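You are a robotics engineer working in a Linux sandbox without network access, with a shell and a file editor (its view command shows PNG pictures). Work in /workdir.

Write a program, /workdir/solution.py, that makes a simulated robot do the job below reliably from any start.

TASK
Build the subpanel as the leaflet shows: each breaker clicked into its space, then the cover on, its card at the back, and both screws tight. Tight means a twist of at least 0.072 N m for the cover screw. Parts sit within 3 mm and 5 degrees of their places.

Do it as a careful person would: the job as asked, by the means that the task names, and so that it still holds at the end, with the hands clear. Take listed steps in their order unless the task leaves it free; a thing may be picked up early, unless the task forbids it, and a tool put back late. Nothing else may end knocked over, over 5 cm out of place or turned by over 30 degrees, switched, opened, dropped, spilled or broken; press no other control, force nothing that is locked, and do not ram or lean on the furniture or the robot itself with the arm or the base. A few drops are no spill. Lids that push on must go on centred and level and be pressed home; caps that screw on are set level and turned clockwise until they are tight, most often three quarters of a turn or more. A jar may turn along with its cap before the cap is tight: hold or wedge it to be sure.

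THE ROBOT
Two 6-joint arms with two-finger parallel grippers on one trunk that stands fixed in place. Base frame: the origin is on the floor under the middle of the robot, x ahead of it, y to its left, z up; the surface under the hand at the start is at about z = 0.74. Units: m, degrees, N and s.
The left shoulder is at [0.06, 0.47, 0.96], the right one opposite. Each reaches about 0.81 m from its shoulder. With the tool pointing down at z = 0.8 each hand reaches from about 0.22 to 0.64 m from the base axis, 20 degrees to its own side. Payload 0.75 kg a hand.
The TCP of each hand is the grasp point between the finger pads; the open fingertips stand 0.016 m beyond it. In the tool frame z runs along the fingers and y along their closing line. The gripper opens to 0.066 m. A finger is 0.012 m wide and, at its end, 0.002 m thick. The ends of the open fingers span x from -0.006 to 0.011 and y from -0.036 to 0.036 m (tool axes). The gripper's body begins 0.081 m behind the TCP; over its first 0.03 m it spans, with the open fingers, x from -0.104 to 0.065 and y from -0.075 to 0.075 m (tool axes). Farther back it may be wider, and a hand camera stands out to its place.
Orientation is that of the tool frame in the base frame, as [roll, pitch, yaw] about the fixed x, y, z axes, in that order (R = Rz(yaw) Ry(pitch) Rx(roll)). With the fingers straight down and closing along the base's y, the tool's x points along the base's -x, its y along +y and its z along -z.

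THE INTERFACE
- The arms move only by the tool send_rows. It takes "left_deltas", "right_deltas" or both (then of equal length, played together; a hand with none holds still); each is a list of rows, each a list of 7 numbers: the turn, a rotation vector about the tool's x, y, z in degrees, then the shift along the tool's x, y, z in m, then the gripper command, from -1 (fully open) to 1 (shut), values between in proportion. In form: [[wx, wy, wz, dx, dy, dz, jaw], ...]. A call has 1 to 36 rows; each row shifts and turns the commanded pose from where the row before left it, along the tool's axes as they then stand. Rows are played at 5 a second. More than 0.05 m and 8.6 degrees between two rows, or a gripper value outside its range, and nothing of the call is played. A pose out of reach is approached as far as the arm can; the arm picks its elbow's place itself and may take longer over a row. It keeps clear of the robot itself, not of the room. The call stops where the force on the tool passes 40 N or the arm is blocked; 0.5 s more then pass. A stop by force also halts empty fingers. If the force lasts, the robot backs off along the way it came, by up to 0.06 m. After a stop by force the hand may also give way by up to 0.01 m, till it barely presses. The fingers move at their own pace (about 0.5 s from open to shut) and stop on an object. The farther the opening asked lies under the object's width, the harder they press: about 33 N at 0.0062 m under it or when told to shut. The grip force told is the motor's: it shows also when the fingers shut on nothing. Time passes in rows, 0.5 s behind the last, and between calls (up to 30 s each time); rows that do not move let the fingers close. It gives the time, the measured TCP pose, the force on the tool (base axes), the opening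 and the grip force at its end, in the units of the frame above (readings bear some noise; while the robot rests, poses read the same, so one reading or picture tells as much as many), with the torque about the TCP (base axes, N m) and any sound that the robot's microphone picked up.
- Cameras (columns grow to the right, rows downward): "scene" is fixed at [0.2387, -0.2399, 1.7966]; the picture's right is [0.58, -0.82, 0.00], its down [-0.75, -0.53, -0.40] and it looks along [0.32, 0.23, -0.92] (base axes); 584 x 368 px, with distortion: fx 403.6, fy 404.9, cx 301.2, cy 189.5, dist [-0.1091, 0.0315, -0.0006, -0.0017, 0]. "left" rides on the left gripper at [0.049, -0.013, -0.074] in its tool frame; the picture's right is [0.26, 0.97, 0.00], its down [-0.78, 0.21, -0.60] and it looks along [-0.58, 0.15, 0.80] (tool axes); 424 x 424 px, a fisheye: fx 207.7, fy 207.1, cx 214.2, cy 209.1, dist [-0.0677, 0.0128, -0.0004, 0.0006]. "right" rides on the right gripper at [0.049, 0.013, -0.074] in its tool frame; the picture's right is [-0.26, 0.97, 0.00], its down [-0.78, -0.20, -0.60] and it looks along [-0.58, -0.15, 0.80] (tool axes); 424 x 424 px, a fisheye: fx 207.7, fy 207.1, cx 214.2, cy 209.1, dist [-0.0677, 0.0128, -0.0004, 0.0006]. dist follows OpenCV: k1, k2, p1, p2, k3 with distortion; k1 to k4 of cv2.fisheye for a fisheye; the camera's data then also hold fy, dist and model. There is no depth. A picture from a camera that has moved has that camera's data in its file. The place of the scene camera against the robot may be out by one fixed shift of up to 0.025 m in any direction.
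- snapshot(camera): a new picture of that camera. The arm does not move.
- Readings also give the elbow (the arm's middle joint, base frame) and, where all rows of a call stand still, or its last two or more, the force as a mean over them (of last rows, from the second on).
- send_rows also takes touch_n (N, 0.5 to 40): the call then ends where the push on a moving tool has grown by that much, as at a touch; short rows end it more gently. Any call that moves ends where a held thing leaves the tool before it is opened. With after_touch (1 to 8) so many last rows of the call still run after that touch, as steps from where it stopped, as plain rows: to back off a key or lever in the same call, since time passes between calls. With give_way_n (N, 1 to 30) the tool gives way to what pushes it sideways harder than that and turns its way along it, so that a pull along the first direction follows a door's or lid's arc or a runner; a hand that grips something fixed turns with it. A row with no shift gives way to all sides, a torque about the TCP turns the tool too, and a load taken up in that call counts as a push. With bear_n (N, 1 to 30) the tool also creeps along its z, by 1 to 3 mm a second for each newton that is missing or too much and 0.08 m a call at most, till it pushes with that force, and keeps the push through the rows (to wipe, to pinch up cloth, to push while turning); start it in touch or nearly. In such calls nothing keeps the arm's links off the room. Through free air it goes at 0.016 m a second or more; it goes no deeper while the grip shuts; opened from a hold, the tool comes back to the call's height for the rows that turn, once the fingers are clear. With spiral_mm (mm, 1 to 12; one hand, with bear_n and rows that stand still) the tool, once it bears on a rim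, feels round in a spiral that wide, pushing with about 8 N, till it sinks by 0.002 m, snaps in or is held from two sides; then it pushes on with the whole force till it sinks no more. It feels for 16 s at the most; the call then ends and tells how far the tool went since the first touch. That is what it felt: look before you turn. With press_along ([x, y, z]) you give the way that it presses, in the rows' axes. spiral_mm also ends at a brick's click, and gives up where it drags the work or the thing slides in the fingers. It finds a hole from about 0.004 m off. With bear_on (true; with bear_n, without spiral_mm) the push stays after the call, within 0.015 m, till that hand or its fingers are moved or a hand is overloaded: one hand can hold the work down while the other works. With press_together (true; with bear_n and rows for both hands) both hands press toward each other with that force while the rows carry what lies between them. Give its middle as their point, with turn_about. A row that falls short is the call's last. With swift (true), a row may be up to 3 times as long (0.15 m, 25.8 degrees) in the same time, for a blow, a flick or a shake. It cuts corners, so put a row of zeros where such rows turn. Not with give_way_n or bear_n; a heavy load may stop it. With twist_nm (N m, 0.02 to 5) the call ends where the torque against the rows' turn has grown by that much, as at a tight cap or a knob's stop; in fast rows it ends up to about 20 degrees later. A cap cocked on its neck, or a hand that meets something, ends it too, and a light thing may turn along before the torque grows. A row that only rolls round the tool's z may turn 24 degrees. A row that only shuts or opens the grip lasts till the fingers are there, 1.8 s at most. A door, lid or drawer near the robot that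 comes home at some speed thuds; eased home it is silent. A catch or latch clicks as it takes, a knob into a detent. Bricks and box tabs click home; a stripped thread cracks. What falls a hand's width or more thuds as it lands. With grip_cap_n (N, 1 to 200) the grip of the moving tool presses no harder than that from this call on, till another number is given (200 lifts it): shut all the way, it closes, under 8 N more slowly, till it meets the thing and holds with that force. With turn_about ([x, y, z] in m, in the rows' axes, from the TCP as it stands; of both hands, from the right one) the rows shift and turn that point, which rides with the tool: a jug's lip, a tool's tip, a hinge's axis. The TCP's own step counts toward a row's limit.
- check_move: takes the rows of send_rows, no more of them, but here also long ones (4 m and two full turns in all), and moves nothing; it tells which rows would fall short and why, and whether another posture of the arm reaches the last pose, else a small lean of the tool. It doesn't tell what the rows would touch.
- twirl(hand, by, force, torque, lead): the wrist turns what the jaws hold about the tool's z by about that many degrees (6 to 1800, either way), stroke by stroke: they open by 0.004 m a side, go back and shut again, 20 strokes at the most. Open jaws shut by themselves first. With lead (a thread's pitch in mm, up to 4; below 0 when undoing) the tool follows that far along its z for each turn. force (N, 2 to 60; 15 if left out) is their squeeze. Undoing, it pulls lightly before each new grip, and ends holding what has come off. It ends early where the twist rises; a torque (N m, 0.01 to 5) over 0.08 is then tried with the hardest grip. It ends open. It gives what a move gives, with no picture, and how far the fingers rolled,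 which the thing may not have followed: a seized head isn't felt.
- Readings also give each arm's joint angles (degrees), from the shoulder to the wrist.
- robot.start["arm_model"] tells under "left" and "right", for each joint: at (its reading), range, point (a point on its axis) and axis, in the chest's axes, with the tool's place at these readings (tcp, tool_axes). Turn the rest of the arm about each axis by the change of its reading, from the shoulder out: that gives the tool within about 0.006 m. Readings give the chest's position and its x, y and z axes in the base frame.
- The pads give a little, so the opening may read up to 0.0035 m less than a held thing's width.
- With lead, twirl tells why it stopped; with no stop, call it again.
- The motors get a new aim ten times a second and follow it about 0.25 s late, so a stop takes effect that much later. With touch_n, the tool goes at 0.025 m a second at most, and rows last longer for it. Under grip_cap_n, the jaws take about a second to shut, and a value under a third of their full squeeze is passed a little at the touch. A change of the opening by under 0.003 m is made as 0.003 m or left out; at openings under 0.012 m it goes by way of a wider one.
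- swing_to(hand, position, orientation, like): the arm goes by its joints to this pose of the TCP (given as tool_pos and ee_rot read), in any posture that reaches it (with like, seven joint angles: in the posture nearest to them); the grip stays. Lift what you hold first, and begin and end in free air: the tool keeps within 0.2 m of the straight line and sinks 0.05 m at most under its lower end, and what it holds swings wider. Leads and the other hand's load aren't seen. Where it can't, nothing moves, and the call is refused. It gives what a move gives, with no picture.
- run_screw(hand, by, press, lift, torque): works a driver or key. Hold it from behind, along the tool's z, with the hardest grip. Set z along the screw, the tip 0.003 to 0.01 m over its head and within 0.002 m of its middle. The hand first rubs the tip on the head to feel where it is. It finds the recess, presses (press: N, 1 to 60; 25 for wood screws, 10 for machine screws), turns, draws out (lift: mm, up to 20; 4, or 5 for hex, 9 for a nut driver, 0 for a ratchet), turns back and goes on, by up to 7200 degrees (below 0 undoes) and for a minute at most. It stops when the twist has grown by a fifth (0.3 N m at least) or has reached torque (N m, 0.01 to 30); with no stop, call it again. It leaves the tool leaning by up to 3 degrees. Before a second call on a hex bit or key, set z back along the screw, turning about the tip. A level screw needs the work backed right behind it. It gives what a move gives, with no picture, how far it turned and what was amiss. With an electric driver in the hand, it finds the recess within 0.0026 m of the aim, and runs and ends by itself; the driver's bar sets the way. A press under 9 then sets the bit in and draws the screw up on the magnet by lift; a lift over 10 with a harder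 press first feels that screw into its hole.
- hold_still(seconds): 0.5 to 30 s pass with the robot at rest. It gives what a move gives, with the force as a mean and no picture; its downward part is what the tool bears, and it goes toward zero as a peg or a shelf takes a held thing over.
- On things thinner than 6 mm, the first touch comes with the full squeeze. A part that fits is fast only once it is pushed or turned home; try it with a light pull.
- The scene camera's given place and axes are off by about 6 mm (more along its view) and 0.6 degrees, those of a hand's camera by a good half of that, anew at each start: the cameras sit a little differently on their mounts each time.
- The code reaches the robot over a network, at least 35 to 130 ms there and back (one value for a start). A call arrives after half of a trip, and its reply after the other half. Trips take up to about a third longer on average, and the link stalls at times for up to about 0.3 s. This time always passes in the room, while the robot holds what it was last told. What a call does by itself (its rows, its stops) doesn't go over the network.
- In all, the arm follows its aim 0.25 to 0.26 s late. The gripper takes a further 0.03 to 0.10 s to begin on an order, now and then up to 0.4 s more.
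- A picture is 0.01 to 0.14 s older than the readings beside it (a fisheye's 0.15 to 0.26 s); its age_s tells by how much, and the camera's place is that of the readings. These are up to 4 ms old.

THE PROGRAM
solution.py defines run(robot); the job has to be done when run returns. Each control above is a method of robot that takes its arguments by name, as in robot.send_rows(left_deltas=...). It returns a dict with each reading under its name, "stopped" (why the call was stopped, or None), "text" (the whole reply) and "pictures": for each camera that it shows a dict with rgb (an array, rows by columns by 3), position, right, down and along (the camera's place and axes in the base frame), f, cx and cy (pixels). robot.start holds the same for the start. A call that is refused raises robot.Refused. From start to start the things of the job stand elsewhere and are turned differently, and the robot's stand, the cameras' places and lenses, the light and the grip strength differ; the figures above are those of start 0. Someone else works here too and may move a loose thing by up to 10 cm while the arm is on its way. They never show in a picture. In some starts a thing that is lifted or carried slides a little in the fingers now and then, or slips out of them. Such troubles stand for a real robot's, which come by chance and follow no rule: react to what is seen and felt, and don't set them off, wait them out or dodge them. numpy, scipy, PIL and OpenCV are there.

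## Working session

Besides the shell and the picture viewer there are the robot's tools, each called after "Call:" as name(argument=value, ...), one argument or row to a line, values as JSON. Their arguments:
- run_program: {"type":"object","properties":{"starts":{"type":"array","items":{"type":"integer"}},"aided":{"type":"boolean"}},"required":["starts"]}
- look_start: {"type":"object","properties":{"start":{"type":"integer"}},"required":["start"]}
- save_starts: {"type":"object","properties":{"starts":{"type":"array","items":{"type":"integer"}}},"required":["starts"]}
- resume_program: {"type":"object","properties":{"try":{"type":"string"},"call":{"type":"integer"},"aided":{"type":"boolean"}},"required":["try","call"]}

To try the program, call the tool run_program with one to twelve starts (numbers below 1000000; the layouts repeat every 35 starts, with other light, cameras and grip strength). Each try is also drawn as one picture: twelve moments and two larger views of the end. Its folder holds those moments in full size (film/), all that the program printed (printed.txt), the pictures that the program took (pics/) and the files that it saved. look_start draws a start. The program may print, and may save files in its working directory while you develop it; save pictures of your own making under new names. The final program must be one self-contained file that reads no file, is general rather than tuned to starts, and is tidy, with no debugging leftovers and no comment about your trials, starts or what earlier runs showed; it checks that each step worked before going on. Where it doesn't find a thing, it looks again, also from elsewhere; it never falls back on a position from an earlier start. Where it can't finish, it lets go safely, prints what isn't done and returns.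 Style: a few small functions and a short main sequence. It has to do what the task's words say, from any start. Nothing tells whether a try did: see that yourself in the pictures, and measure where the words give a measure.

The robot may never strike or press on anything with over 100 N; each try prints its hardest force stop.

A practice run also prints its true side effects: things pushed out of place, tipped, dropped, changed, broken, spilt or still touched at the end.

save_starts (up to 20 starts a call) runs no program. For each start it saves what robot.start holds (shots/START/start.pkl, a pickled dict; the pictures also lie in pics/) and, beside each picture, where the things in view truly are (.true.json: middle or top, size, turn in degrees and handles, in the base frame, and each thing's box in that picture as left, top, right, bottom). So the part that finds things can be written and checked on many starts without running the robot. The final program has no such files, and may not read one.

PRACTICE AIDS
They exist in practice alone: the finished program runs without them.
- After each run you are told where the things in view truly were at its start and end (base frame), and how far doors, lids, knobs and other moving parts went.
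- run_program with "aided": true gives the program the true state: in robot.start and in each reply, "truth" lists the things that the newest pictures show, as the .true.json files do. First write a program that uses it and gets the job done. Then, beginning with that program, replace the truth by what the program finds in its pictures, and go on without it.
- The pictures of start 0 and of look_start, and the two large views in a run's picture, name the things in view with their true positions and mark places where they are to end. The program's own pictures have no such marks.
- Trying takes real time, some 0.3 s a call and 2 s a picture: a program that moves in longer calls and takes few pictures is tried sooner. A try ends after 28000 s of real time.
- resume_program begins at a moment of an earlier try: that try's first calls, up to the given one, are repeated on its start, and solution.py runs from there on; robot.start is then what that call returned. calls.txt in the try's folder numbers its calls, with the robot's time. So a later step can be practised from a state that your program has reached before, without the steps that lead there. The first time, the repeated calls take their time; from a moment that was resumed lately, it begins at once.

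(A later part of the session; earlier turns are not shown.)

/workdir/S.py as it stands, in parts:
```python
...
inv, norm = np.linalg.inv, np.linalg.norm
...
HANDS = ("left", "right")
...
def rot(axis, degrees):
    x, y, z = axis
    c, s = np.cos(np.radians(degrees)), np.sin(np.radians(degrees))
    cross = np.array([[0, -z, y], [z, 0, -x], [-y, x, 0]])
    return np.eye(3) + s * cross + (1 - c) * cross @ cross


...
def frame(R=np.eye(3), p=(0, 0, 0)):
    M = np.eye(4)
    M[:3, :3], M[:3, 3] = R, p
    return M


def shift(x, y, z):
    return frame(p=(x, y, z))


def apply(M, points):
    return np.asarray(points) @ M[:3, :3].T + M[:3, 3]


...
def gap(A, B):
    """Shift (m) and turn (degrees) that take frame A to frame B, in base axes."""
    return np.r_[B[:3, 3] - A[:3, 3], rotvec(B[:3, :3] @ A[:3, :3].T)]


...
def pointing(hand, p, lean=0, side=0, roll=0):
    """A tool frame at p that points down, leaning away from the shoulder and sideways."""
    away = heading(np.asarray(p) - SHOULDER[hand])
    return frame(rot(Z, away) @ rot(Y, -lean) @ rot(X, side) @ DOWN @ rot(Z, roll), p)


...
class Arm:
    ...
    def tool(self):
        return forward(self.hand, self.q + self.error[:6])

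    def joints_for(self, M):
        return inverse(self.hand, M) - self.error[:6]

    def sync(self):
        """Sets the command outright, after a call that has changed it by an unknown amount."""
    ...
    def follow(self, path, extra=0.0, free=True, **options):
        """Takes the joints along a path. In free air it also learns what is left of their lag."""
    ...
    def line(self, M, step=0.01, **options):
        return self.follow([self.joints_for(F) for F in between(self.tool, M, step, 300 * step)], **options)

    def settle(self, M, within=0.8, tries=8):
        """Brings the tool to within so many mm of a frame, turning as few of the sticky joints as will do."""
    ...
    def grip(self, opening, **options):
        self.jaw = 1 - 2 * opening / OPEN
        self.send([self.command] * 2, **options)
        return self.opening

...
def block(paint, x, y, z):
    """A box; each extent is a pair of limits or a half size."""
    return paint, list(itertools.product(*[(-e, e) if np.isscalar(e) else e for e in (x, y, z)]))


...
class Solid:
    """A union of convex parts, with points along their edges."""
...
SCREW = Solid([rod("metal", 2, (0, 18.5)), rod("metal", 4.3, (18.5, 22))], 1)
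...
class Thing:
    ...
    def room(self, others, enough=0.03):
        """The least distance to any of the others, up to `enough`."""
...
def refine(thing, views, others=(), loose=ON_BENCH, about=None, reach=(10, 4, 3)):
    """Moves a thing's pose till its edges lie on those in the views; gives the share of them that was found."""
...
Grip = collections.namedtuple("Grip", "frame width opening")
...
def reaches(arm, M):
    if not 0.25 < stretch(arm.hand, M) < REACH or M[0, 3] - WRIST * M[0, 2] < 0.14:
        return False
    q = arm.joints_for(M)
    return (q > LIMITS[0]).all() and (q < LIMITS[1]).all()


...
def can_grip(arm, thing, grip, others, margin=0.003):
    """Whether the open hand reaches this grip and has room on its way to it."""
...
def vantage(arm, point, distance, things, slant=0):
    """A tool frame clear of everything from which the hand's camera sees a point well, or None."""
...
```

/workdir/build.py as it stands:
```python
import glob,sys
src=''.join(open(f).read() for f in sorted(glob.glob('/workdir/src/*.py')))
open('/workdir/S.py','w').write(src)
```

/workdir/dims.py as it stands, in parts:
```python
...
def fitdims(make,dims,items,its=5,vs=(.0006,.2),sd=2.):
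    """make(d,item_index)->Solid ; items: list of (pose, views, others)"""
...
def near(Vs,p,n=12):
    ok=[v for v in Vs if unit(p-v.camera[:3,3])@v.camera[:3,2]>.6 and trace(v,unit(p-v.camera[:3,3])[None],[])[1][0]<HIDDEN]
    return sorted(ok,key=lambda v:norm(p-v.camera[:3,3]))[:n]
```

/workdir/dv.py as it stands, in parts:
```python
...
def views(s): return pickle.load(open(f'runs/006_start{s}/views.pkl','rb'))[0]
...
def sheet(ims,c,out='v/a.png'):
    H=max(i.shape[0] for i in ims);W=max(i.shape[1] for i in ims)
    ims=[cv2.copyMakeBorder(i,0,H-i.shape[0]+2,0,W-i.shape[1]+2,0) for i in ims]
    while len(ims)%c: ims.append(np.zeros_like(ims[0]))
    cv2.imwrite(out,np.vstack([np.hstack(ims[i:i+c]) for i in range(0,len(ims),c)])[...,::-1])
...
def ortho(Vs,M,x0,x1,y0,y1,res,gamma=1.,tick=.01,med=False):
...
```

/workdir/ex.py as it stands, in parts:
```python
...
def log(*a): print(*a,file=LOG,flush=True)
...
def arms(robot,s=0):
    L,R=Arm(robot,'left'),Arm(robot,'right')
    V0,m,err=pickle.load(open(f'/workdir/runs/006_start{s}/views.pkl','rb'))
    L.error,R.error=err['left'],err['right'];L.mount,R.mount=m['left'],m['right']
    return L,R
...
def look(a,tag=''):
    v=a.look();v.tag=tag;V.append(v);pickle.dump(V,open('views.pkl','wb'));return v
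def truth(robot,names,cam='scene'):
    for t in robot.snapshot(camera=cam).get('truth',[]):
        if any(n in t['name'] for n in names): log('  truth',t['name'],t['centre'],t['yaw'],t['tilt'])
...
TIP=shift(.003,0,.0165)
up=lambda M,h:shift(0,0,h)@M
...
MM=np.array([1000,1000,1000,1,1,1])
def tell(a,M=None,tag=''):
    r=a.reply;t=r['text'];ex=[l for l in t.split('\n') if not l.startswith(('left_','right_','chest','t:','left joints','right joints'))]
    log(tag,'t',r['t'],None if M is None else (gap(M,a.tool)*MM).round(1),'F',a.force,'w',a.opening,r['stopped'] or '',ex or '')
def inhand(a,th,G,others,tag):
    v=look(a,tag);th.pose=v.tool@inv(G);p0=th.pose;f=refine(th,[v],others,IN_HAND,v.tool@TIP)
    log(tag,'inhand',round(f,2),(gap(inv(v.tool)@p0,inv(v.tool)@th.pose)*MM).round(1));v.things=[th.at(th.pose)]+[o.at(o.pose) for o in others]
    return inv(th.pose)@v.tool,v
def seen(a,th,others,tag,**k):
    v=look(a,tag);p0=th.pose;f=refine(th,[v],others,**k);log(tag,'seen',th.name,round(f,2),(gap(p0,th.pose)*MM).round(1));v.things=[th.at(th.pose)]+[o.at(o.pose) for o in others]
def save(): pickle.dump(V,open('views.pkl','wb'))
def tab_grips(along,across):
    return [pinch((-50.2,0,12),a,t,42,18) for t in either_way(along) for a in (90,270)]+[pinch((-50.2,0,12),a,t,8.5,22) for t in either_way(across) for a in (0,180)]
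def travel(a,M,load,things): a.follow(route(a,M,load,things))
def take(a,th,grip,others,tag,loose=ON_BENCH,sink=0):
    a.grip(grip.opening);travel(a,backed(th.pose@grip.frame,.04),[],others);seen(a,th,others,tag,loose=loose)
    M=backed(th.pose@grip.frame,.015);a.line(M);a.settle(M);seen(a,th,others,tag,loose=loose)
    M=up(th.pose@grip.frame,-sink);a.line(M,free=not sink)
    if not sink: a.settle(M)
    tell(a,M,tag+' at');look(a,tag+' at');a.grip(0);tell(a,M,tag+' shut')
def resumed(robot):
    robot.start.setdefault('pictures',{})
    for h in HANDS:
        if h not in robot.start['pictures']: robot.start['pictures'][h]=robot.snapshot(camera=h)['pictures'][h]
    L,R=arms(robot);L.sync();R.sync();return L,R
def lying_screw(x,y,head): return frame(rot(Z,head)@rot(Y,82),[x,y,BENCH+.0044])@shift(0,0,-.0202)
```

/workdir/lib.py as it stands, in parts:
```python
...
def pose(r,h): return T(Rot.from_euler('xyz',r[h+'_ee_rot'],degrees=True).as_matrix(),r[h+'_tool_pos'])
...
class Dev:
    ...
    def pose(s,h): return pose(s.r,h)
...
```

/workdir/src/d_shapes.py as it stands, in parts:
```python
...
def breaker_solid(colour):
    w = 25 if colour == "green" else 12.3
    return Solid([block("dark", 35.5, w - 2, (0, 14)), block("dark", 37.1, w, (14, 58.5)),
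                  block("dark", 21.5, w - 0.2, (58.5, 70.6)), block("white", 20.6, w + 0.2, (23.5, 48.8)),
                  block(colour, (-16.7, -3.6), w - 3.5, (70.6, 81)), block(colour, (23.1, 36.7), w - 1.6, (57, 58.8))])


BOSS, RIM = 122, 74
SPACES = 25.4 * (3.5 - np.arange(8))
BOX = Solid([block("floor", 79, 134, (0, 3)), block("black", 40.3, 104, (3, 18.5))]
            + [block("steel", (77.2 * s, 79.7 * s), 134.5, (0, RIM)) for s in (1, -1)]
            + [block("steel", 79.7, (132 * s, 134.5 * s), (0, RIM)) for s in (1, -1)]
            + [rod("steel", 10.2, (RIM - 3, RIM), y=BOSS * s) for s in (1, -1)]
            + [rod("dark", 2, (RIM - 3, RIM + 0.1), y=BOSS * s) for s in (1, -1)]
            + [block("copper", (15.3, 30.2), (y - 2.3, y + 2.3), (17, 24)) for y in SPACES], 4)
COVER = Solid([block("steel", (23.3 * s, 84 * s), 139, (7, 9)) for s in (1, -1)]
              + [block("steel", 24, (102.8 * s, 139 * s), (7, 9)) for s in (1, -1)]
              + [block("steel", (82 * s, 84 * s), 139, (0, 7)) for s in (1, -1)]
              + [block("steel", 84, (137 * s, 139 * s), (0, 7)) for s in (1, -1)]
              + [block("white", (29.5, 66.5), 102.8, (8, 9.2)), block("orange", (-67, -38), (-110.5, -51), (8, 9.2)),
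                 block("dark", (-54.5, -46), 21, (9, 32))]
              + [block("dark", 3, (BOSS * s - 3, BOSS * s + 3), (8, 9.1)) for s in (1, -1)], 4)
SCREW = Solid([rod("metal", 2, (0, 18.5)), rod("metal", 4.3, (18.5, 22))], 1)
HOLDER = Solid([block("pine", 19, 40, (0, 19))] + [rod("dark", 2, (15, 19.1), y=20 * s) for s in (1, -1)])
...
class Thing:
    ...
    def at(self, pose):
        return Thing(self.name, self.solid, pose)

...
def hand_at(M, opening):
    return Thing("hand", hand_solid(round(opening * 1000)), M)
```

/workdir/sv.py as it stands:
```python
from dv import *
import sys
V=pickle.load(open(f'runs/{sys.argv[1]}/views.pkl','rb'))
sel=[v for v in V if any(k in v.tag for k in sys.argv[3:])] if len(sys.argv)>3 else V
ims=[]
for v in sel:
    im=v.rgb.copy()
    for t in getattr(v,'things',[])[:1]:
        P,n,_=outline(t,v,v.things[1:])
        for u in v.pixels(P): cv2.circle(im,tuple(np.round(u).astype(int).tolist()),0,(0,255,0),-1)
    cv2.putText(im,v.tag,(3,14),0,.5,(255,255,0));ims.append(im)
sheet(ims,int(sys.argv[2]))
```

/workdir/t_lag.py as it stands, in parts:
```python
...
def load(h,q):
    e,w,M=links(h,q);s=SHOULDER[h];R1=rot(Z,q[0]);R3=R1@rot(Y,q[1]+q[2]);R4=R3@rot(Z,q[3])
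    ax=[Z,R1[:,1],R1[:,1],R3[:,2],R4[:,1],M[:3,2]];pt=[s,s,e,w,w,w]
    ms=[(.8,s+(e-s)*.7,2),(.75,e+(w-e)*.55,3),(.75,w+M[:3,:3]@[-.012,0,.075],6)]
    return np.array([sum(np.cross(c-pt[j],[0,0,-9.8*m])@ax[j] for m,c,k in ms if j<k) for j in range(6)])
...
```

View /workdir/v/b.png

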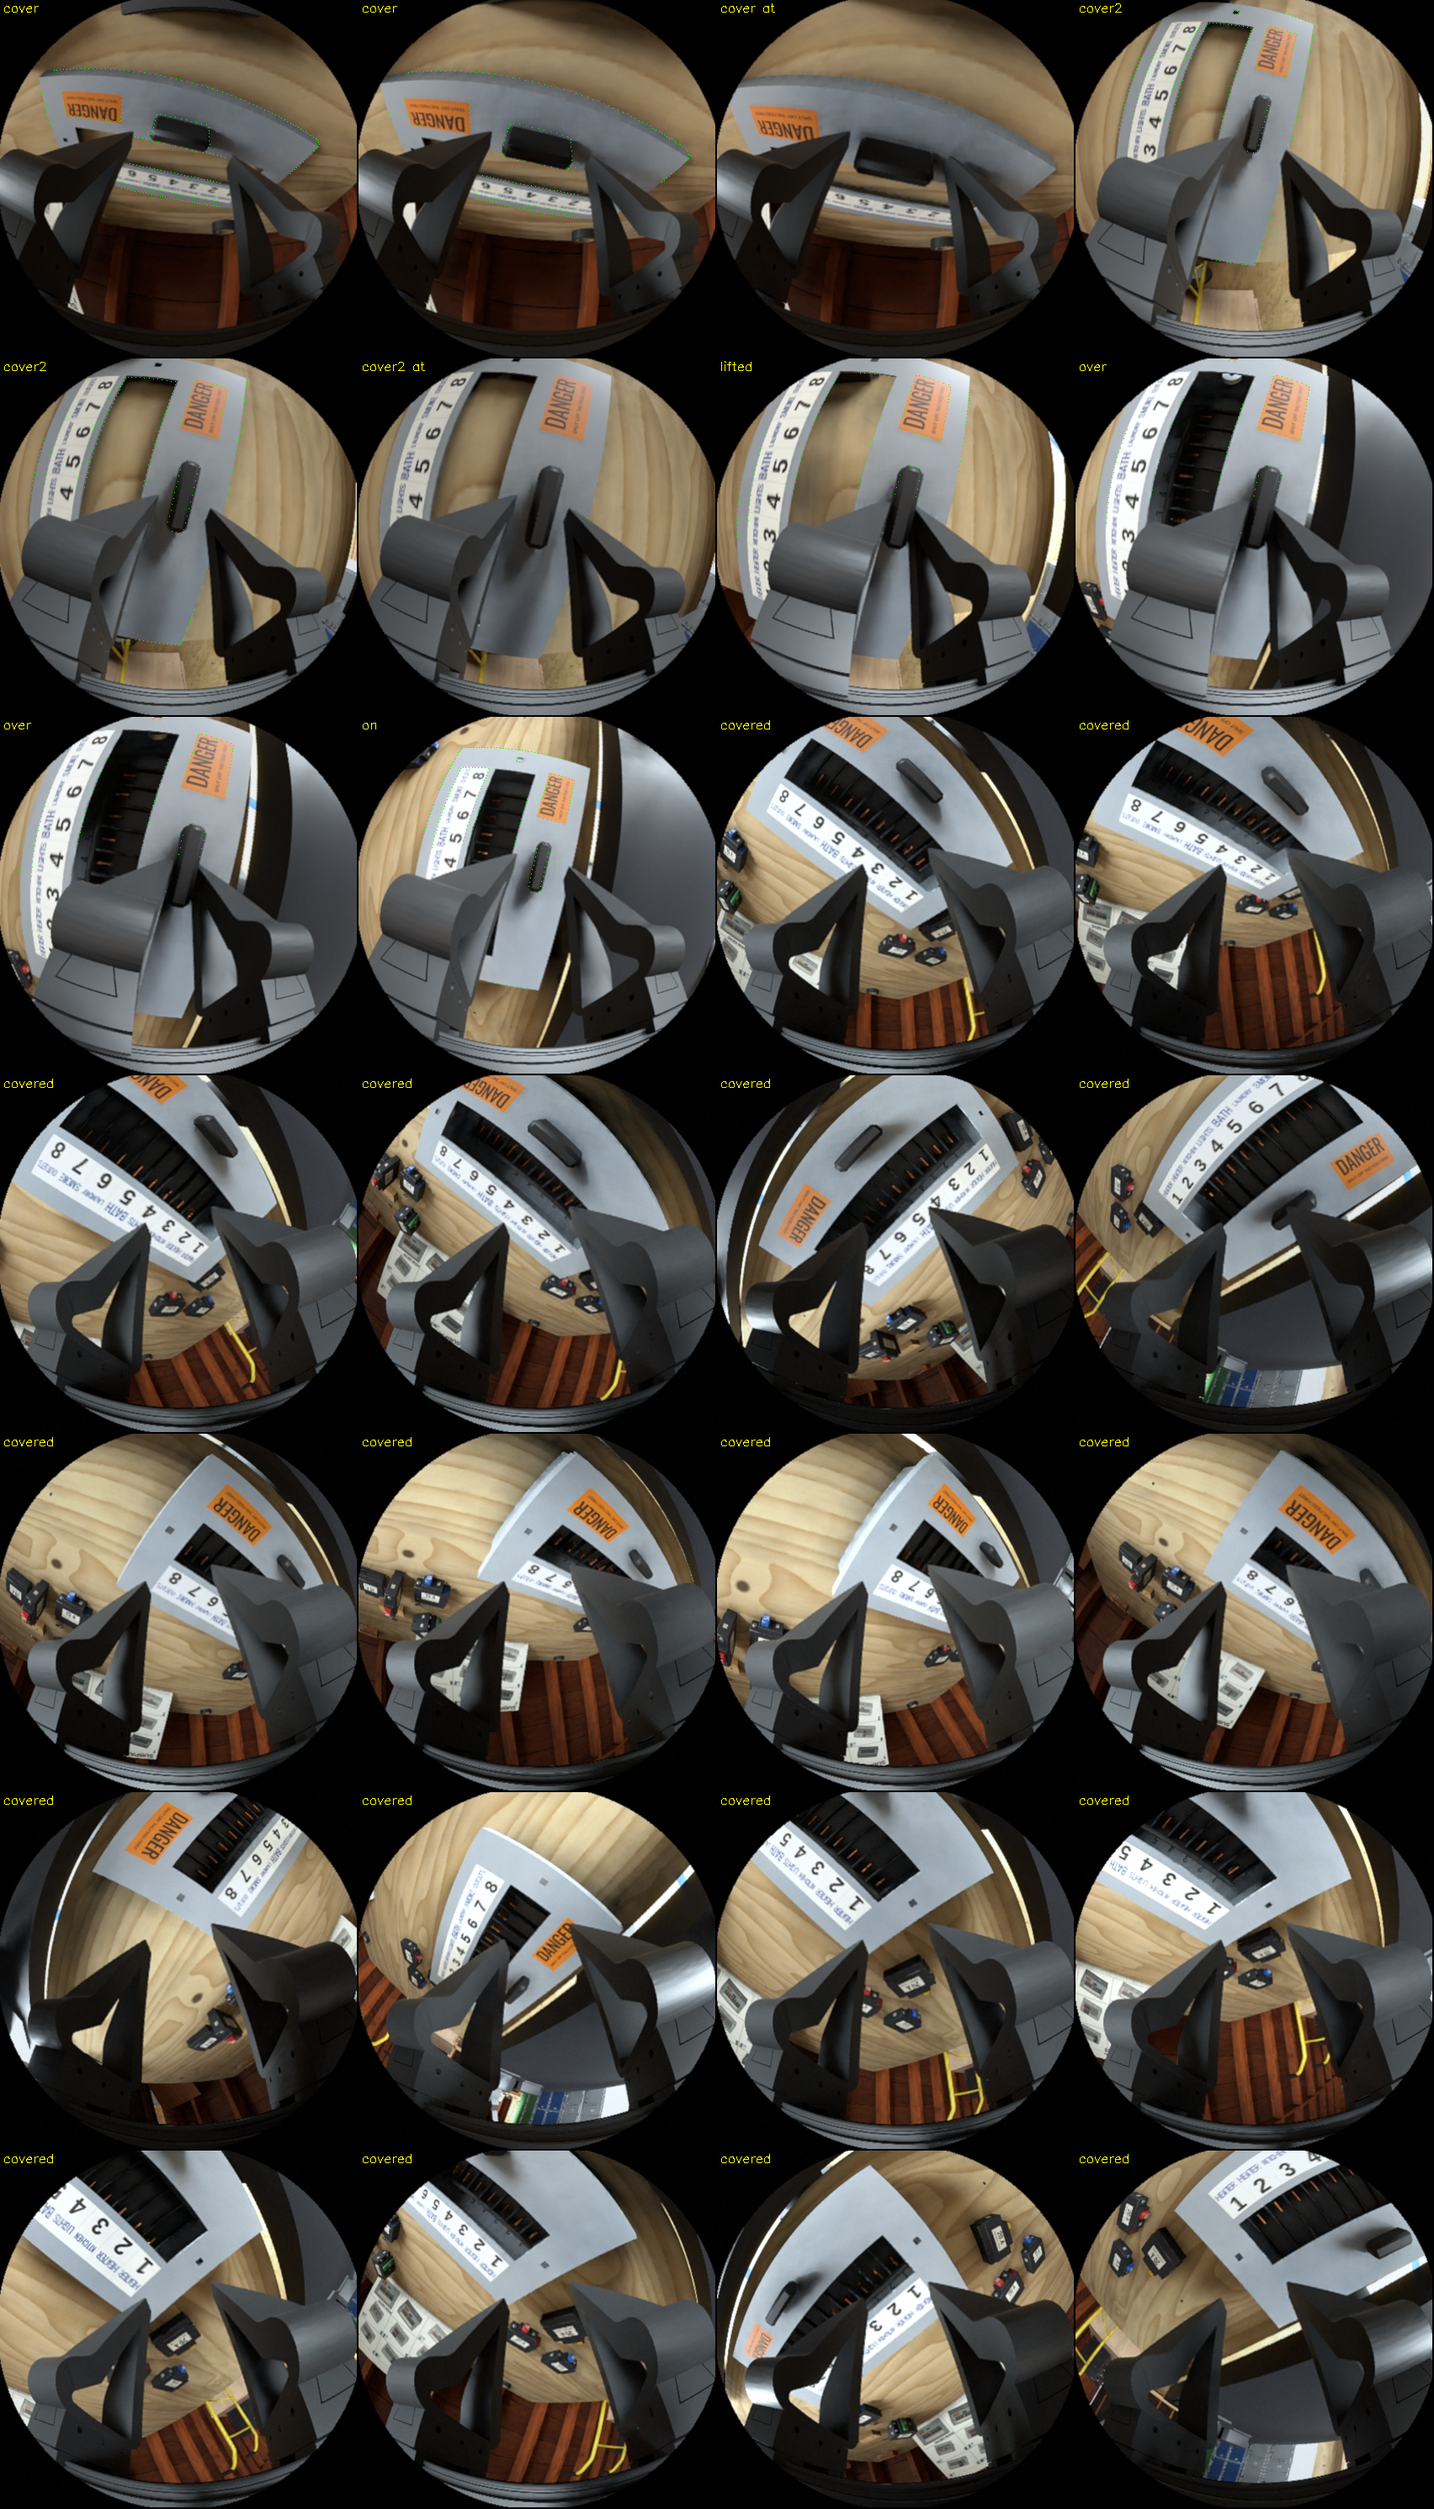

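View /workdir/v/a.png

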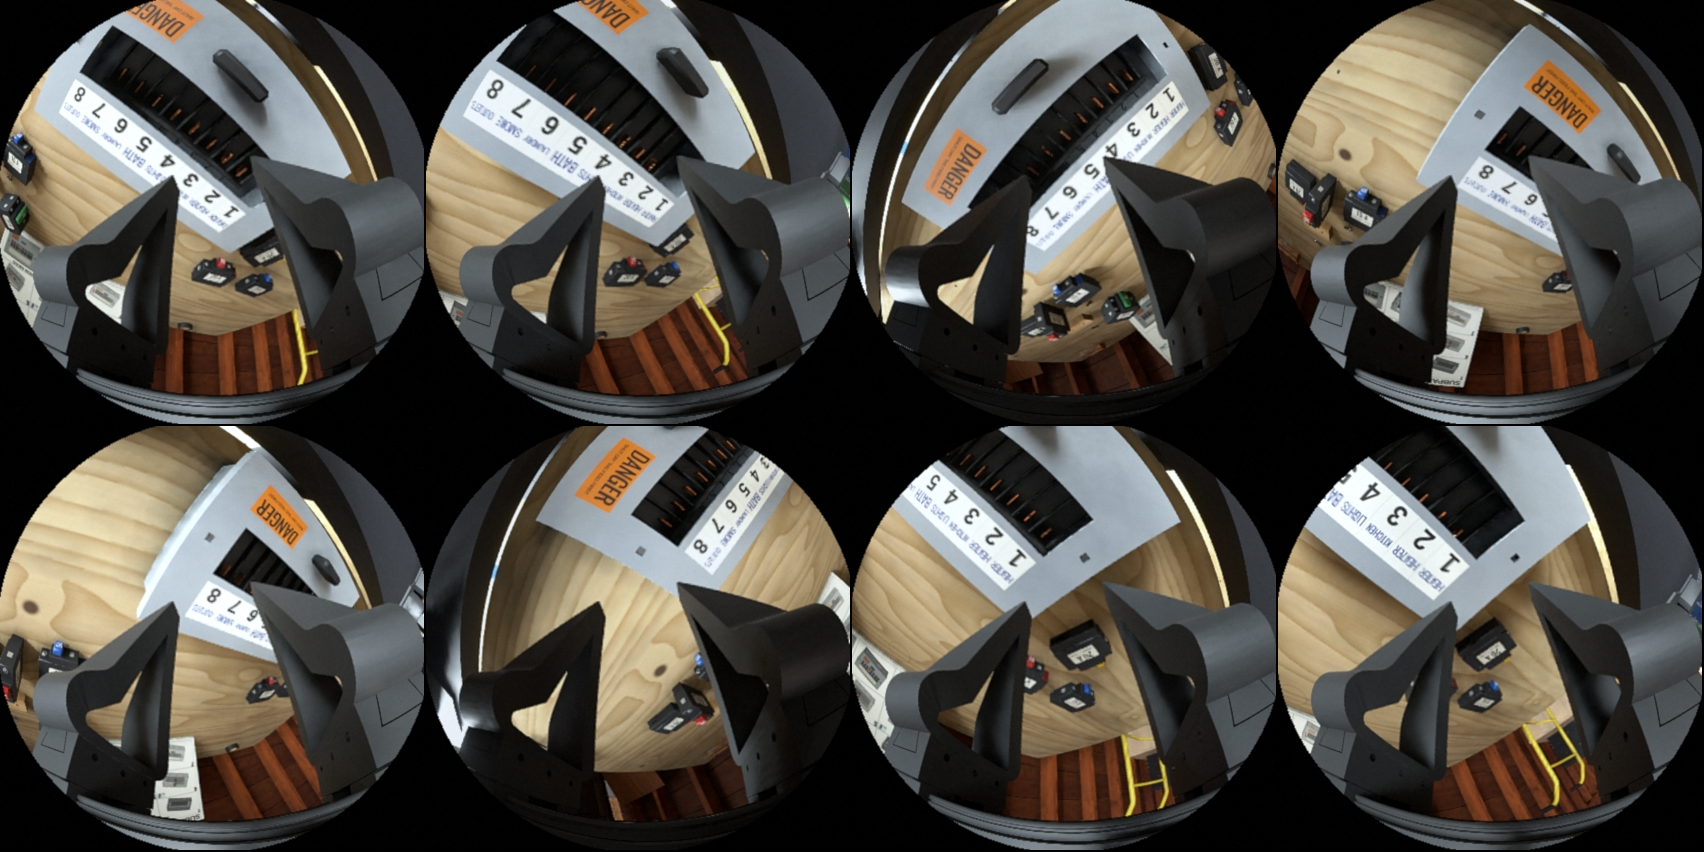

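```bash
cd /workdir; cat > t1.py <<'E'
from dims import *
V=pickle.load(open('runs/015_start0/views.pkl','rb'))
def make(d,i):
    g=type('d',(),d);T=g.T
    return Solid([block("steel", (g.wx * s, g.X * s), g.Y, (T-2, T)) for s in (1, -1)]
              + [block("steel", g.wx+1, (g.wy * s, g.Y * s), (T-2, T)) for s in (1, -1)]
              + [block("steel", ((g.X-2) * s, g.X * s), g.Y, (0, T-2)) for s in (1, -1)]
              + [block("steel", g.X, ((g.Y-2) * s, g.Y * s), (0, T-2)) for s in (1, -1)]
              + [block("white", (g.c0, g.c1), g.cy, (T-1, T+.2)), block("orange", (g.o0, g.o1), (g.o2, g.o3), (T-1, T+.2)),
                 block("dark", (g.t0, g.t1), g.ty, (T, g.tz))]
              + [block("dark", g.h, (g.B * s - g.h, g.B * s + g.h), (T-1, T+.1)) for s in (1, -1)], 2.5)
dims=dict(T=9,X=84,Y=139,wx=23.3,wy=102.8,c0=29.5,c1=66.5,cy=102.8,o0=-67,o1=-38,o2=-110.5,o3=-51,t0=-55,t1=-45,ty=21,tz=32,h=2.7,B=122)
A=[v for v in V if v.tag in('cover','cover at')];B=[v for v in V if v.tag in('put','cover2','cover2 at')];C=[v for v in V if v.tag in('covered','on')]
c=Thing('c',COVER,C[0].things[0].pose);print(refine(c,C,loose=np.array([.01]*3+[3]*3)),c.pose)
old=pickle.load(open('v/things.pkl','rb'))
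items=[(A[1].things[0].pose,A,[]),(B[2].things[0].pose,B,[]),(c.pose,C,[])]
for s in (1,2): items.append((old[s][0].pose,near(views(s),old[s][0].middle,8),[]))
d,poses,Vs=fitdims(make,dims,items,5)
for p in poses: print(p[:3,3],p[:3,2])
M=poses[2]@shift(0,0,d['T']/1000)
sheet([ortho(Vs[2],M@shift(0,y,0),-.03,.03,-.03,.03,.0002,tick=.005) for y in(.122,-.122)]+[ortho(Vs[2],poses[2]@shift(-.05,0,d['tz']/1000),-.03,.03,-.03,.03,.0002,.6,tick=.005)],3)
E
python3 t1.py
```

```text
0.5663814920752468 [[ 0.9988  0.0496 -0.0008  0.3047]
 [-0.0496  0.9983 -0.0319 -0.0968]
 [-0.0008  0.0319  0.9995  0.8109]
 [ 0.      0.      0.      1.    ]]
found 0.74 T=11.6(0.3) X=83.0(0.1) Y=138.5(0.2) wx=21.8(0.0) wy=100.0(0.2) c0=29.9(0.1) c1=66.3(0.1) cy=102.2(0.2) o0=-66.3(0.1) o1=-36.8(0.1) o2=-109.9(0.2) o3=-50.4(0.1) t0=-54.7(0.1) t1=-44.4(0.1) ty=20.7(0.1) tz=31.2(0.3) h=2.9(0.1) B=121.8(0.2)
[0.7134 0.2612 0.7411] [-0.0069  0.0013  1.    ]
[0.5029 0.45   0.7406] [-0.0096  0.0036  0.9999]
[ 0.3038 -0.0973  0.8098] [-0.0047 -0.0346  0.9994]
[0.6388 0.4115 0.7407] [ 0.0026 -0.0057  1.    ]
[0.7107 0.2844 0.7402] [-0.0037  0.0013  1.    ]
```

View /workdir/v/a.png

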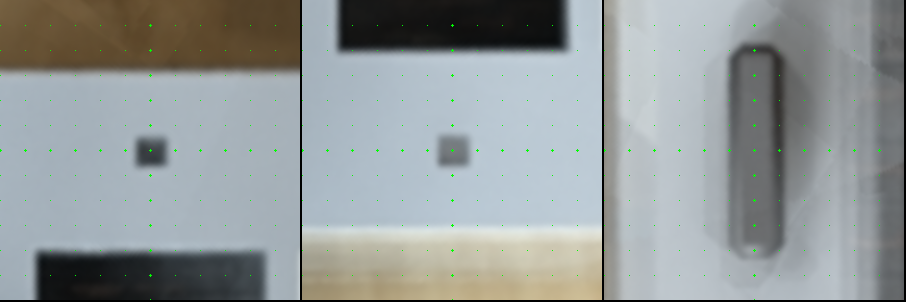

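```bash
cd /workdir; python3 - <<'E'
p='/workdir/src/d_shapes.py';s=open(p).read()
a=s.index('COVER = Solid');b=s.index('SCREW = Solid')
s=s[:a]+'''COVER = Solid([block("steel", (23 * s, 83.2 * s), 138.4, (9.6, SHEET)) for s in (1, -1)]
              + [block("steel", 24, (102.2 * s, 138.4 * s), (9.6, SHEET)) for s in (1, -1)]
              + [block("steel", (81.5 * s, 83.2 * s), 138.4, (0, 9.6)) for s in (1, -1)]
              + [block("steel", 83.2, (136.7 * s, 138.4 * s), (0, 9.6)) for s in (1, -1)]
              + [block("white", (29.9, 66.3), 102.2, (10, SHEET + 0.2)),
                 block("orange", (-66.3, -36.8), (-110, -50.4), (10, SHEET + 0.2)),
                 block("dark", (-54.9, -44.3), 21, (SHEET, 31.5))]
              + [block("dark", 3, (BOSS * s - 3, BOSS * s + 3), (10, SHEET + 0.1)) for s in (1, -1)], 4)
'''+s[b:]
s=s.replace("BOSS, RIM = 122, 74","BOSS, RIM, SHEET = 122, 74, 11.5")
open(p,'w').write(s)
p='/workdir/ex.py';s=open(p).read()
s=s.replace("(-50.2,0,12)","(-49.6,0,14.5)").replace("8.5,22","10.6,20")
open(p,'w').write(s)
E
python3 build.py
cat > solution.py <<'E'
import sys; sys.path.insert(0,'/workdir')
from ex import *
def run(robot):
    L,R=resumed(robot)
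    old=pickle.load(open('/workdir/v/things.pkl','rb'))[0]
    br=[Thing(t.name,breaker_solid(t.name),t.pose) for t in old[1:8]]
    box=Thing('box',BOX,frame(rot(Z,-2.2),[.303,-.0893,.74]));cover=Thing('cover',COVER,frame(rot(Z,-2.8)@rot(X,2),[.304,-.097,.81]))
    others=br+[box];T=box.pose@shift(0,0,.0644)
    g=[g for g in tab_grips([],[25]) if can_grip(L,cover,g,br)][0]
    take(L,cover,g,others,'cover',np.array([.005]*3+[2]*3));G,v=inhand(L,cover,g.frame,others,'held')
    L.load=4.8;L.line(up(T@G,.025));L.settle(up(T@G,.018));G,v=inhand(L,cover,G,others,'over');truth(robot,['panel cover','box'])
    for p,sl in (([.32,-.2,.8],-25),([.32,-.2,.8],25)):
        travel(R,vantage(R,np.array(p),.2,[box],sl),[],others+[hand_at(L.tool,.01)]);v=look(R,'watch')
        c,b=cover.at(cover.pose),box.at(box.pose);oth=[hand_at(L.tool,.011)]
        log('watch',refine(c,[v],[b]+oth,np.array([.004]*3+[1]*3)),refine(b,[v],[c]+oth),gap(cover.pose,c.pose)*MM,gap(box.pose,b.pose)*MM);v.things=[b,c]
    T=shift(.002,-.004,0)@T
    L.line(up(T@G,.012));L.settle(up(T@G,.012));L.load=0;L.line(up(T@G,.004),free=False);tell(L,T@G,'down');truth(robot,['panel cover'])
    for r in (.002,.004,.006):
        ring=[shift(r*np.cos(a),r*np.sin(a),-.001)@T@G for a in np.radians(np.arange(0,361,20))]
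        L.follow([L.joints_for(M) for M in ring],free=False);tell(L,T@G,'ring');truth(robot,['panel cover','box'])
    L.line(shift(0,0,-.003)@L.tool,free=False)
    L.grip(g.opening);L.line(up(L.tool,.06));cover.pose=box.pose@shift(0,0,.0644);seen(L,cover,others,'on',loose=np.array([.005]*3+[2]*3));truth(robot,['panel cover','box'])
    travel(L,pointing('left',[.3,.5,1.0]),[],others)
    save()
E
```

```text
(no output)
```

Call:
resume_program(
  try="015_start0",
  call=246,
  aided=true,
)

```text
start 0: the program ran to its end; ended at 575 s after 45 calls; force stops 0; side effects: none; picture: runs/016_start0/film.png
truly, at the start (base frame, m): panel cover middle [0.714, 0.253, 0.756], turned -107.0 degrees; double breaker middle [0.686, -0.311, 0.765], turned -64.0 degrees; single breaker middle [0.526, 0.136, 0.752], turned 10.0 degrees; single breaker middle [0.524, -0.308, 0.752], turned -4.0 degrees; single breaker middle [0.415, 0.16, 0.752], turned -102.0 degrees; single breaker middle [0.529, -0.392, 0.782], turned -98.0 degrees; single breaker middle [0.532, 0.278, 0.752], turned -2.0 degrees; single breaker middle [0.549, -0.47, 0.752], turned 169.0 degrees; panel screwdriver middle [0.465, -0.1, 0.755], turned -112.0 degrees; subpanel box middle [0.62, -0.1, 0.777], turned -90.0 degrees
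truly, at the end (base frame, m): panel cover middle [0.308, -0.103, 0.83], turned -93.0 degrees; double breaker middle [0.686, -0.311, 0.765], turned -64.0 degrees; single breaker middle [0.526, 0.136, 0.752], turned 10.0 degrees; single breaker middle [0.524, -0.308, 0.752], turned -4.0 degrees; single breaker middle [0.415, 0.16, 0.752], turned -102.0 degrees; single breaker middle [0.529, -0.392, 0.782], turned -98.0 degrees; single breaker middle [0.512, 0.257, 0.752], turned -2.0 degrees; single breaker middle [0.549, -0.47, 0.752], turned 169.0 degrees; cover screw middle [0.743, -0.447, 0.743], turned -167.0 degrees; cover screw middle [0.61, -0.345, 0.743], turned 0.0 degrees; subpanel box middle [0.301, -0.092, 0.777], turned -93.0 degrees; cover screw holder middle [0.65, -0.43, 0.749], turned -90.0 degrees
```

```bash
cd /workdir; cat runs/016_start0/log.txt; tail -1 runs/016_start0/calls.txt; python3 sv.py 016_start0 2 watch
```

```text
cover seen cover 0.79 [-0.5  2.  -0.7  0.2 -0.1  0.1]
cover seen cover 0.79 [ 0.1 -0.   0.  -0.  -0.   0. ]
cover at t 516.7 [-0.6 -0.2 -0.1  0.1  0.3  0.2] F [-3.   7.   1.3] w 0.0306  
cover shut t 518.1 [-0.5 -0.6 -0.3 -0.   0.4  0.2] F [-3.3  7.   2.2] w 0.0115  
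held inhand 0.82 [ 0.7  1.4 -0.9 -0.3 -0.6 -0. ]
over inhand 0.82 [-0.4  0.3  0.3 -0.5 -0.5 -0.2]
  truth panel cover [0.303, -0.092, 0.835] -93.0 0
  truth subpanel box [0.301, -0.092, 0.777] -93.0 0
watch 0.8253595041499217 0.6836653035467896 [ 0.7515 -2.0351 -1.4452 -0.7786 -0.6449 -0.1688] [-1.7467 -0.0587 -0.1273  0.0022  0.0073  0.5859]
watch 0.830181058310607 0.6787876510237072 [ 2.3798 -2.0874 -0.2015 -0.4217 -0.5655 -0.4435] [0.2252 4.8359 0.0014 0.0448 0.0737 1.8061]
down t 545.2 [ 0.3 -0.1 10.3 -0.9  0.  -0. ] F [-2.3  6.2 10.7] w 0.0115  
  truth panel cover [0.305, -0.098, 0.83] -93.0 0
ring t 550.2 [ 2.  -4.1  9.7 -1.7 -0.3  0.1] F [ 2.9 -9.4  4. ] w 0.0115  
  truth panel cover [0.307, -0.102, 0.83] -93.0 0
  truth subpanel box [0.301, -0.092, 0.777] -93.0 0
ring t 555.1 [ 2.2 -4.4  9.2 -1.3 -0.2  0.2] F [  2.2 -10.7   2.5] w 0.0115  
  truth panel cover [0.307, -0.102, 0.83] -93.0 0
  truth subpanel box [0.301, -0.092, 0.777] -93.0 0
ring t 560.1 [ 2.4 -5.1  8.7 -1.1  0.1 -0.1] F [-0.1 -6.7  0.9] w 0.0115  
  truth panel cover [0.307, -0.103, 0.83] -93.0 0
  truth subpanel box [0.301, -0.092, 0.777] -93.0 0
on seen cover 0.8 [ 5.4 -8.2  8.8  2.3  3.  -0. ]
  truth panel cover [0.308, -0.103, 0.83] -93.0 4
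  truth subpanel box [0.301, -0.092, 0.777] -93.0 0
291 575.0 s send_rows
```

View /workdir/v/a.png

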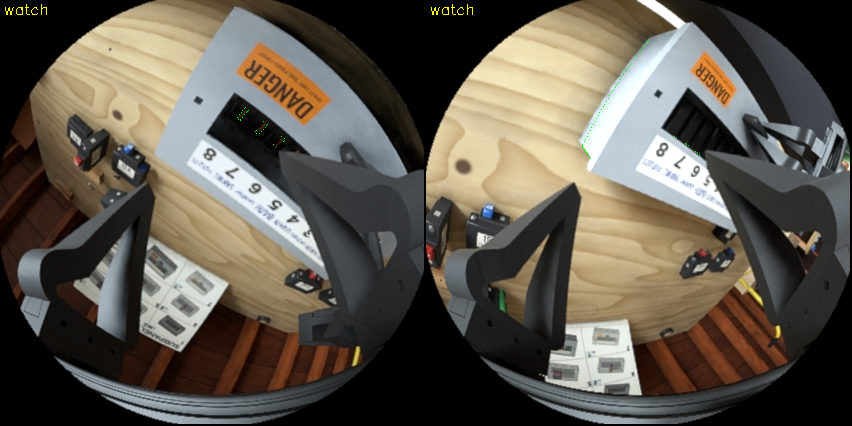

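```bash
cd /workdir; grep -n "54[0-9]\.\|53[89]\." runs/016_start0/calls.txt | head; cat >> ex.py <<'E'
def resumed(robot,jl=-1,jr=-1,load=0):
    robot.start.setdefault('pictures',{})
    for h in HANDS:
        if h not in robot.start['pictures']: robot.start['pictures'][h]=robot.snapshot(camera=h)['pictures'][h]
    L,R=arms(robot);L.jaw,R.jaw,L.load=jl,jr,load;L.sync();R.sync();return L,R
def bear(a,n,rows=6,**k):
    a.take(a.robot.send_rows(**{a.hand+'_deltas':[[0]*6+[a.jaw]]*rows},bear_n=n,press_along=(-a.tool[2,:3]).tolist(),**k))
E
cat > solution.py <<'E'
import sys; sys.path.insert(0,'/workdir')
from ex import *
def run(robot):
    L,R=resumed(robot,1,-1,4.8);M=L.tool;truth(robot,['panel cover','box'])
    for dx,dy in ((0,0),(-.004,.007),(-.002,.004),(.001,.004),(-.002,0)):
        F=shift(dx,dy,0)@M;L.line(up(F,.012));L.line(F);L.settle(F);truth(robot,['panel cover'])
        bear(L,8,spiral_mm=7);tell(L,M,'spiral');truth(robot,['panel cover','box']);L.sync();L.line(up(L.tool,.025))
E
```

```text
274:274 542.4 s send_rows
275:275 542.6 s snapshot
276:276 544.0 s send_rows
277:277 545.2 s send_rows
278:278 545.3 s snapshot
```

Call:
resume_program(
  try="016_start0",
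  call=276,
  aided=true,
)

```text
start 0: the program ran to its end; ended at 655 s after 59 calls; force stops 0; side effects: sub cover is still touched; picture: runs/017_start0/film.png
truly, at the start (base frame, m): panel cover middle [0.714, 0.253, 0.756], turned -107.0 degrees; double breaker middle [0.686, -0.311, 0.765], turned -64.0 degrees; single breaker middle [0.526, 0.136, 0.752], turned 10.0 degrees; single breaker middle [0.524, -0.308, 0.752], turned -4.0 degrees; single breaker middle [0.415, 0.16, 0.752], turned -102.0 degrees; single breaker middle [0.529, -0.392, 0.782], turned -98.0 degrees; single breaker middle [0.532, 0.278, 0.752], turned -2.0 degrees; single breaker middle [0.549, -0.47, 0.752], turned 169.0 degrees; panel screwdriver middle [0.465, -0.1, 0.755], turned -112.0 degrees; subpanel box middle [0.62, -0.1, 0.777], turned -90.0 degrees
truly, at the end (base frame, m): panel cover middle [0.301, -0.094, 0.852], turned -93.0 degrees; double breaker middle [0.686, -0.311, 0.765], turned -64.0 degrees; single breaker middle [0.526, 0.136, 0.752], turned 10.0 degrees; single breaker middle [0.524, -0.308, 0.752], turned -4.0 degrees; single breaker middle [0.415, 0.16, 0.752], turned -102.0 degrees; single breaker middle [0.529, -0.392, 0.782], turned -98.0 degrees; single breaker middle [0.512, 0.257, 0.752], turned -2.0 degrees; single breaker middle [0.549, -0.47, 0.752], turned 169.0 degrees; cover screw middle [0.743, -0.447, 0.743], turned -167.0 degrees; subpanel box middle [0.3, -0.091, 0.777], turned -93.0 degrees; cover screw holder middle [0.65, -0.43, 0.749], turned -90.0 degrees
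```

```bash
cd /workdir; cat runs/017_start0/log.txt
```

```text
  truth panel cover [0.304, -0.096, 0.83] -93.0 0
  truth subpanel box [0.301, -0.092, 0.777] -93.0 0
  truth panel cover [0.305, -0.097, 0.83] -93.0 0
spiral t 561.3 [-2.6  5.1 -3.9  2.6  0.5 -0.4] F [ 2.  -2.8 -1.3] w 0.0115 stopped in row 6 (left hand): it sank and bears again, or is held from two sides; the commanded pose is now the measured one ['the left tool went since the first touch: [-0.0028, 0.0063, -0.0099]', 'stopped in row 6 (left hand): it sank and bears again, or is held from two sides; the commanded pose is now the measured one']
  truth panel cover [0.302, -0.091, 0.822] -93.0 0
  truth subpanel box [0.301, -0.092, 0.777] -93.0 0
  truth panel cover [0.3, -0.09, 0.824] -93.0 1
spiral t 584.9 [-3.1  4.7 -6.5 -2.2  0.4  0.3] F [-1.6 -9.4  6.4] w 0.0115  ['the left tool went since the first touch: [0.0011, -0.001, -0.0019]']
  truth panel cover [0.301, -0.092, 0.821] -93.0 0
  truth subpanel box [0.3, -0.091, 0.777] -93.0 0
  truth panel cover [0.302, -0.092, 0.827] -93.0 1
spiral t 615.3 [-9.6 -3.7 -4.7 -4.5 -1.7 -0.1] F [ 0.3 -1.8  1.5] w 0.0115 stopped in row 6 (left hand): it sank and bears again, or is held from two sides; the commanded pose is now the measured one ['the left tool went since the first touch: [-0.0121, 0.0019, -0.0069]', 'stopped in row 6 (left hand): it sank and bears again, or is held from two sides; the commanded pose is now the measured one']
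  truth panel cover [0.295, -0.101, 0.829] -93.0 3
  truth subpanel box [0.3, -0.091, 0.777] -93.0 0
  truth panel cover [0.306, -0.093, 0.83] -93.0 0
spiral t 637.8 [ 9.8  7.5 -3.8 -0.8 -0.4  2.7] F [-0.7 10.   7.3] w 0.0115  ['the left tool went since the first touch: [0.0082, 0.0038, -0.0029]']
  truth panel cover [0.315, -0.088, 0.83] -91.0 0
  truth subpanel box [0.3, -0.091, 0.777] -93.0 0
  truth panel cover [0.303, -0.097, 0.834] -93.0 1
spiral t 652.3 [ -3.4   3.6 -10.3   0.8  -0.2  -0.4] F [-1.4  1.7 -1.6] w 0.0115 stopped in row 6 (left hand): it sank and bears again, or is held from two sides; the commanded pose is now the measured one ['the left tool went since the first touch: [-0.0025, 0.0047, -0.0064]', 'stopped in row 6 (left hand): it sank and bears again, or is held from two sides; the commanded pose is now the measured one']
  truth panel cover [0.301, -0.093, 0.825] -93.0 1
  truth subpanel box [0.3, -0.091, 0.777] -93.0 0
```

```bash
cd /workdir
grep -n " 58[45]\." runs/017_start0/calls.txt | head -3; cat >> ex.py <<'E'
def screw_grip(a,flip):
    s,c=np.sin(np.radians(a)),np.cos(np.radians(a));z,back=np.array([s,0,-c]),np.array([c,0,s])
    return Grip(frame(np.array([np.cross(flip*Y,z),flip*Y,z]).T,(20.2*Z+3.2*z-3.2*back)/1000)@inv(TIP),.009,.022)
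E
cat > solution.py <<'E'
import sys; sys.path.insert(0,'/workdir')
from ex import *
def run(robot):
    L,R=resumed(robot,1,-1,0)
    old=pickle.load(open('/workdir/v/things.pkl','rb'))[0]
    br=[Thing(t.name,breaker_solid(t.name),t.pose) for t in old[1:8]]
    box=Thing('box',BOX,frame(rot(Z,-2.2),[.302,-.0885,.74]));cover=Thing('cover',COVER,box.pose@shift(0,0,.0645))
    others=br+[box,cover]
    L.grip(.03);L.line(up(L.tool,.06));travel(L,pointing('left',[.3,.5,1.0]),[],others);truth(robot,['panel cover','box'])
    for p in ([0,-.1,.011],[0,.1,.011]):
        travel(R,vantage(R,apply(cover.pose,p),.15,others),[],others);seen(R,cover,others,'cover',loose=np.array([.005]*3+[1]*3))
    log(cover.pose)
    sc=Thing('screw',SCREW,lying_screw(.6124,-.332,116))
    travel(R,vantage(R,sc.middle,.18,others),[],others);seen(R,sc,others,'screw0')
    gs=[screw_grip(a,f) for a in (42,48,54) for f in (1,-1)]
    log([(can_grip(R,sc.at(up(sc.pose,.002)),g,others),round((sc.pose@g.frame)[2,0],2),R.joints_for(sc.pose@g.frame).round()) for g in gs])
    g=[g for g in gs if can_grip(R,sc.at(up(sc.pose,.002)),g,others)][0]
    take(R,sc,g,others,'screw',sink=.001);R.line(up(R.tool,.03))
    LO=np.array([.002,.0007,.002,2,8,2])
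    def inh(tag,G,oth):
        v=look(R,tag);sc.pose=v.tool@inv(G);p0=sc.pose;f=refine(sc,[v],oth,LO,frame(v.tool[:3,:3],apply(sc.pose,.0202*Z)),(8,4,3))
        log(tag,round(f,2),(gap(inv(v.tool)@p0,inv(v.tool)@sc.pose)*MM).round(1));v.things=[sc.at(sc.pose)]+[o.at(o.pose) for o in oth];return inv(sc.pose)@v.tool
    G=inh('lifted',g.frame,others);truth(robot,['cover screw'],'right');g=g._replace(frame=G)
    H=cover.pose@shift(0,-.122,.0115)
    opts=[H@frame(rot(Z,y)) for y in range(0,360,15)]
    opts=[T for T in opts if reaches(R,T@G) and hand_at(shift(0,0,-.01)@T@G,.02).room([cover])>0]
    T=min(opts,key=lambda T:abs(R.joints_for(T@G)[3:]-[0,60,0])@[1,1,.2]);log(R.joints_for(T@G),(T@G)[:3,:3])
    travel(R,up(T@G,.012),[(sc,g)],others);R.settle(up(T@G,.012));G=inh('over',G,others);seen(R,cover,[sc,box],'over cover',loose=np.array([.002]*2+[.0005]+[.3]*3))
    T=frame(T[:3,:3],apply(cover.pose,[0,-.122,.0115]))
    R.line(up(T@G,.003));R.settle(up(T@G,.003),.5);tell(R,up(T@G,.003),'over2');G=inh('over2',G,others);log(gap(T,sc.pose)*MM);truth(robot,['cover screw','panel cover'],'right')
    for h in (0,-2,-4,-6,-8,-10,-12):
        M=up(T@G,h/1000);R.line(M,free=False);tell(R,M,'h%d'%h)
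        if h in(-4,-12): look(R,'h%d'%h);truth(robot,['cover screw'],'right')
    save()
E
```

```text
300:300 584.9 s send_rows
301:301 585.0 s snapshot
```

Call:
resume_program(
  try="017_start0",
  call=300,
  aided=true,
)

```text
start 0: the program ran to its end; ended at 668 s after 48 calls; force stops 0; side effects: sub screw2 is still touched; picture: runs/018_start0/film.png
truly, at the start (base frame, m): panel cover middle [0.714, 0.253, 0.756], turned -107.0 degrees; double breaker middle [0.686, -0.311, 0.765], turned -64.0 degrees; single breaker middle [0.526, 0.136, 0.752], turned 10.0 degrees; single breaker middle [0.524, -0.308, 0.752], turned -4.0 degrees; single breaker middle [0.415, 0.16, 0.752], turned -102.0 degrees; single breaker middle [0.529, -0.392, 0.782], turned -98.0 degrees; single breaker middle [0.532, 0.278, 0.752], turned -2.0 degrees; single breaker middle [0.549, -0.47, 0.752], turned 169.0 degrees; panel screwdriver middle [0.465, -0.1, 0.755], turned -112.0 degrees; subpanel box middle [0.62, -0.1, 0.777], turned -90.0 degrees
truly, at the end (base frame, m): panel cover middle [0.301, -0.092, 0.821], turned -93.0 degrees; double breaker middle [0.686, -0.311, 0.765], turned -64.0 degrees; single breaker middle [0.526, 0.136, 0.752], turned 10.0 degrees; single breaker middle [0.524, -0.308, 0.752], turned -4.0 degrees; single breaker middle [0.415, 0.16, 0.752], turned -102.0 degrees; single breaker middle [0.529, -0.392, 0.782], turned -98.0 degrees; single breaker middle [0.512, 0.257, 0.752], turned -2.0 degrees; single breaker middle [0.549, -0.47, 0.752], turned 169.0 degrees; cover screw middle [0.299, -0.221, 0.821], turned -6.0 degrees; subpanel box middle [0.3, -0.091, 0.777], turned -93.0 degrees; cover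 screw holder middle [0.65, -0.43, 0.749], turned -90.0 degrees
```

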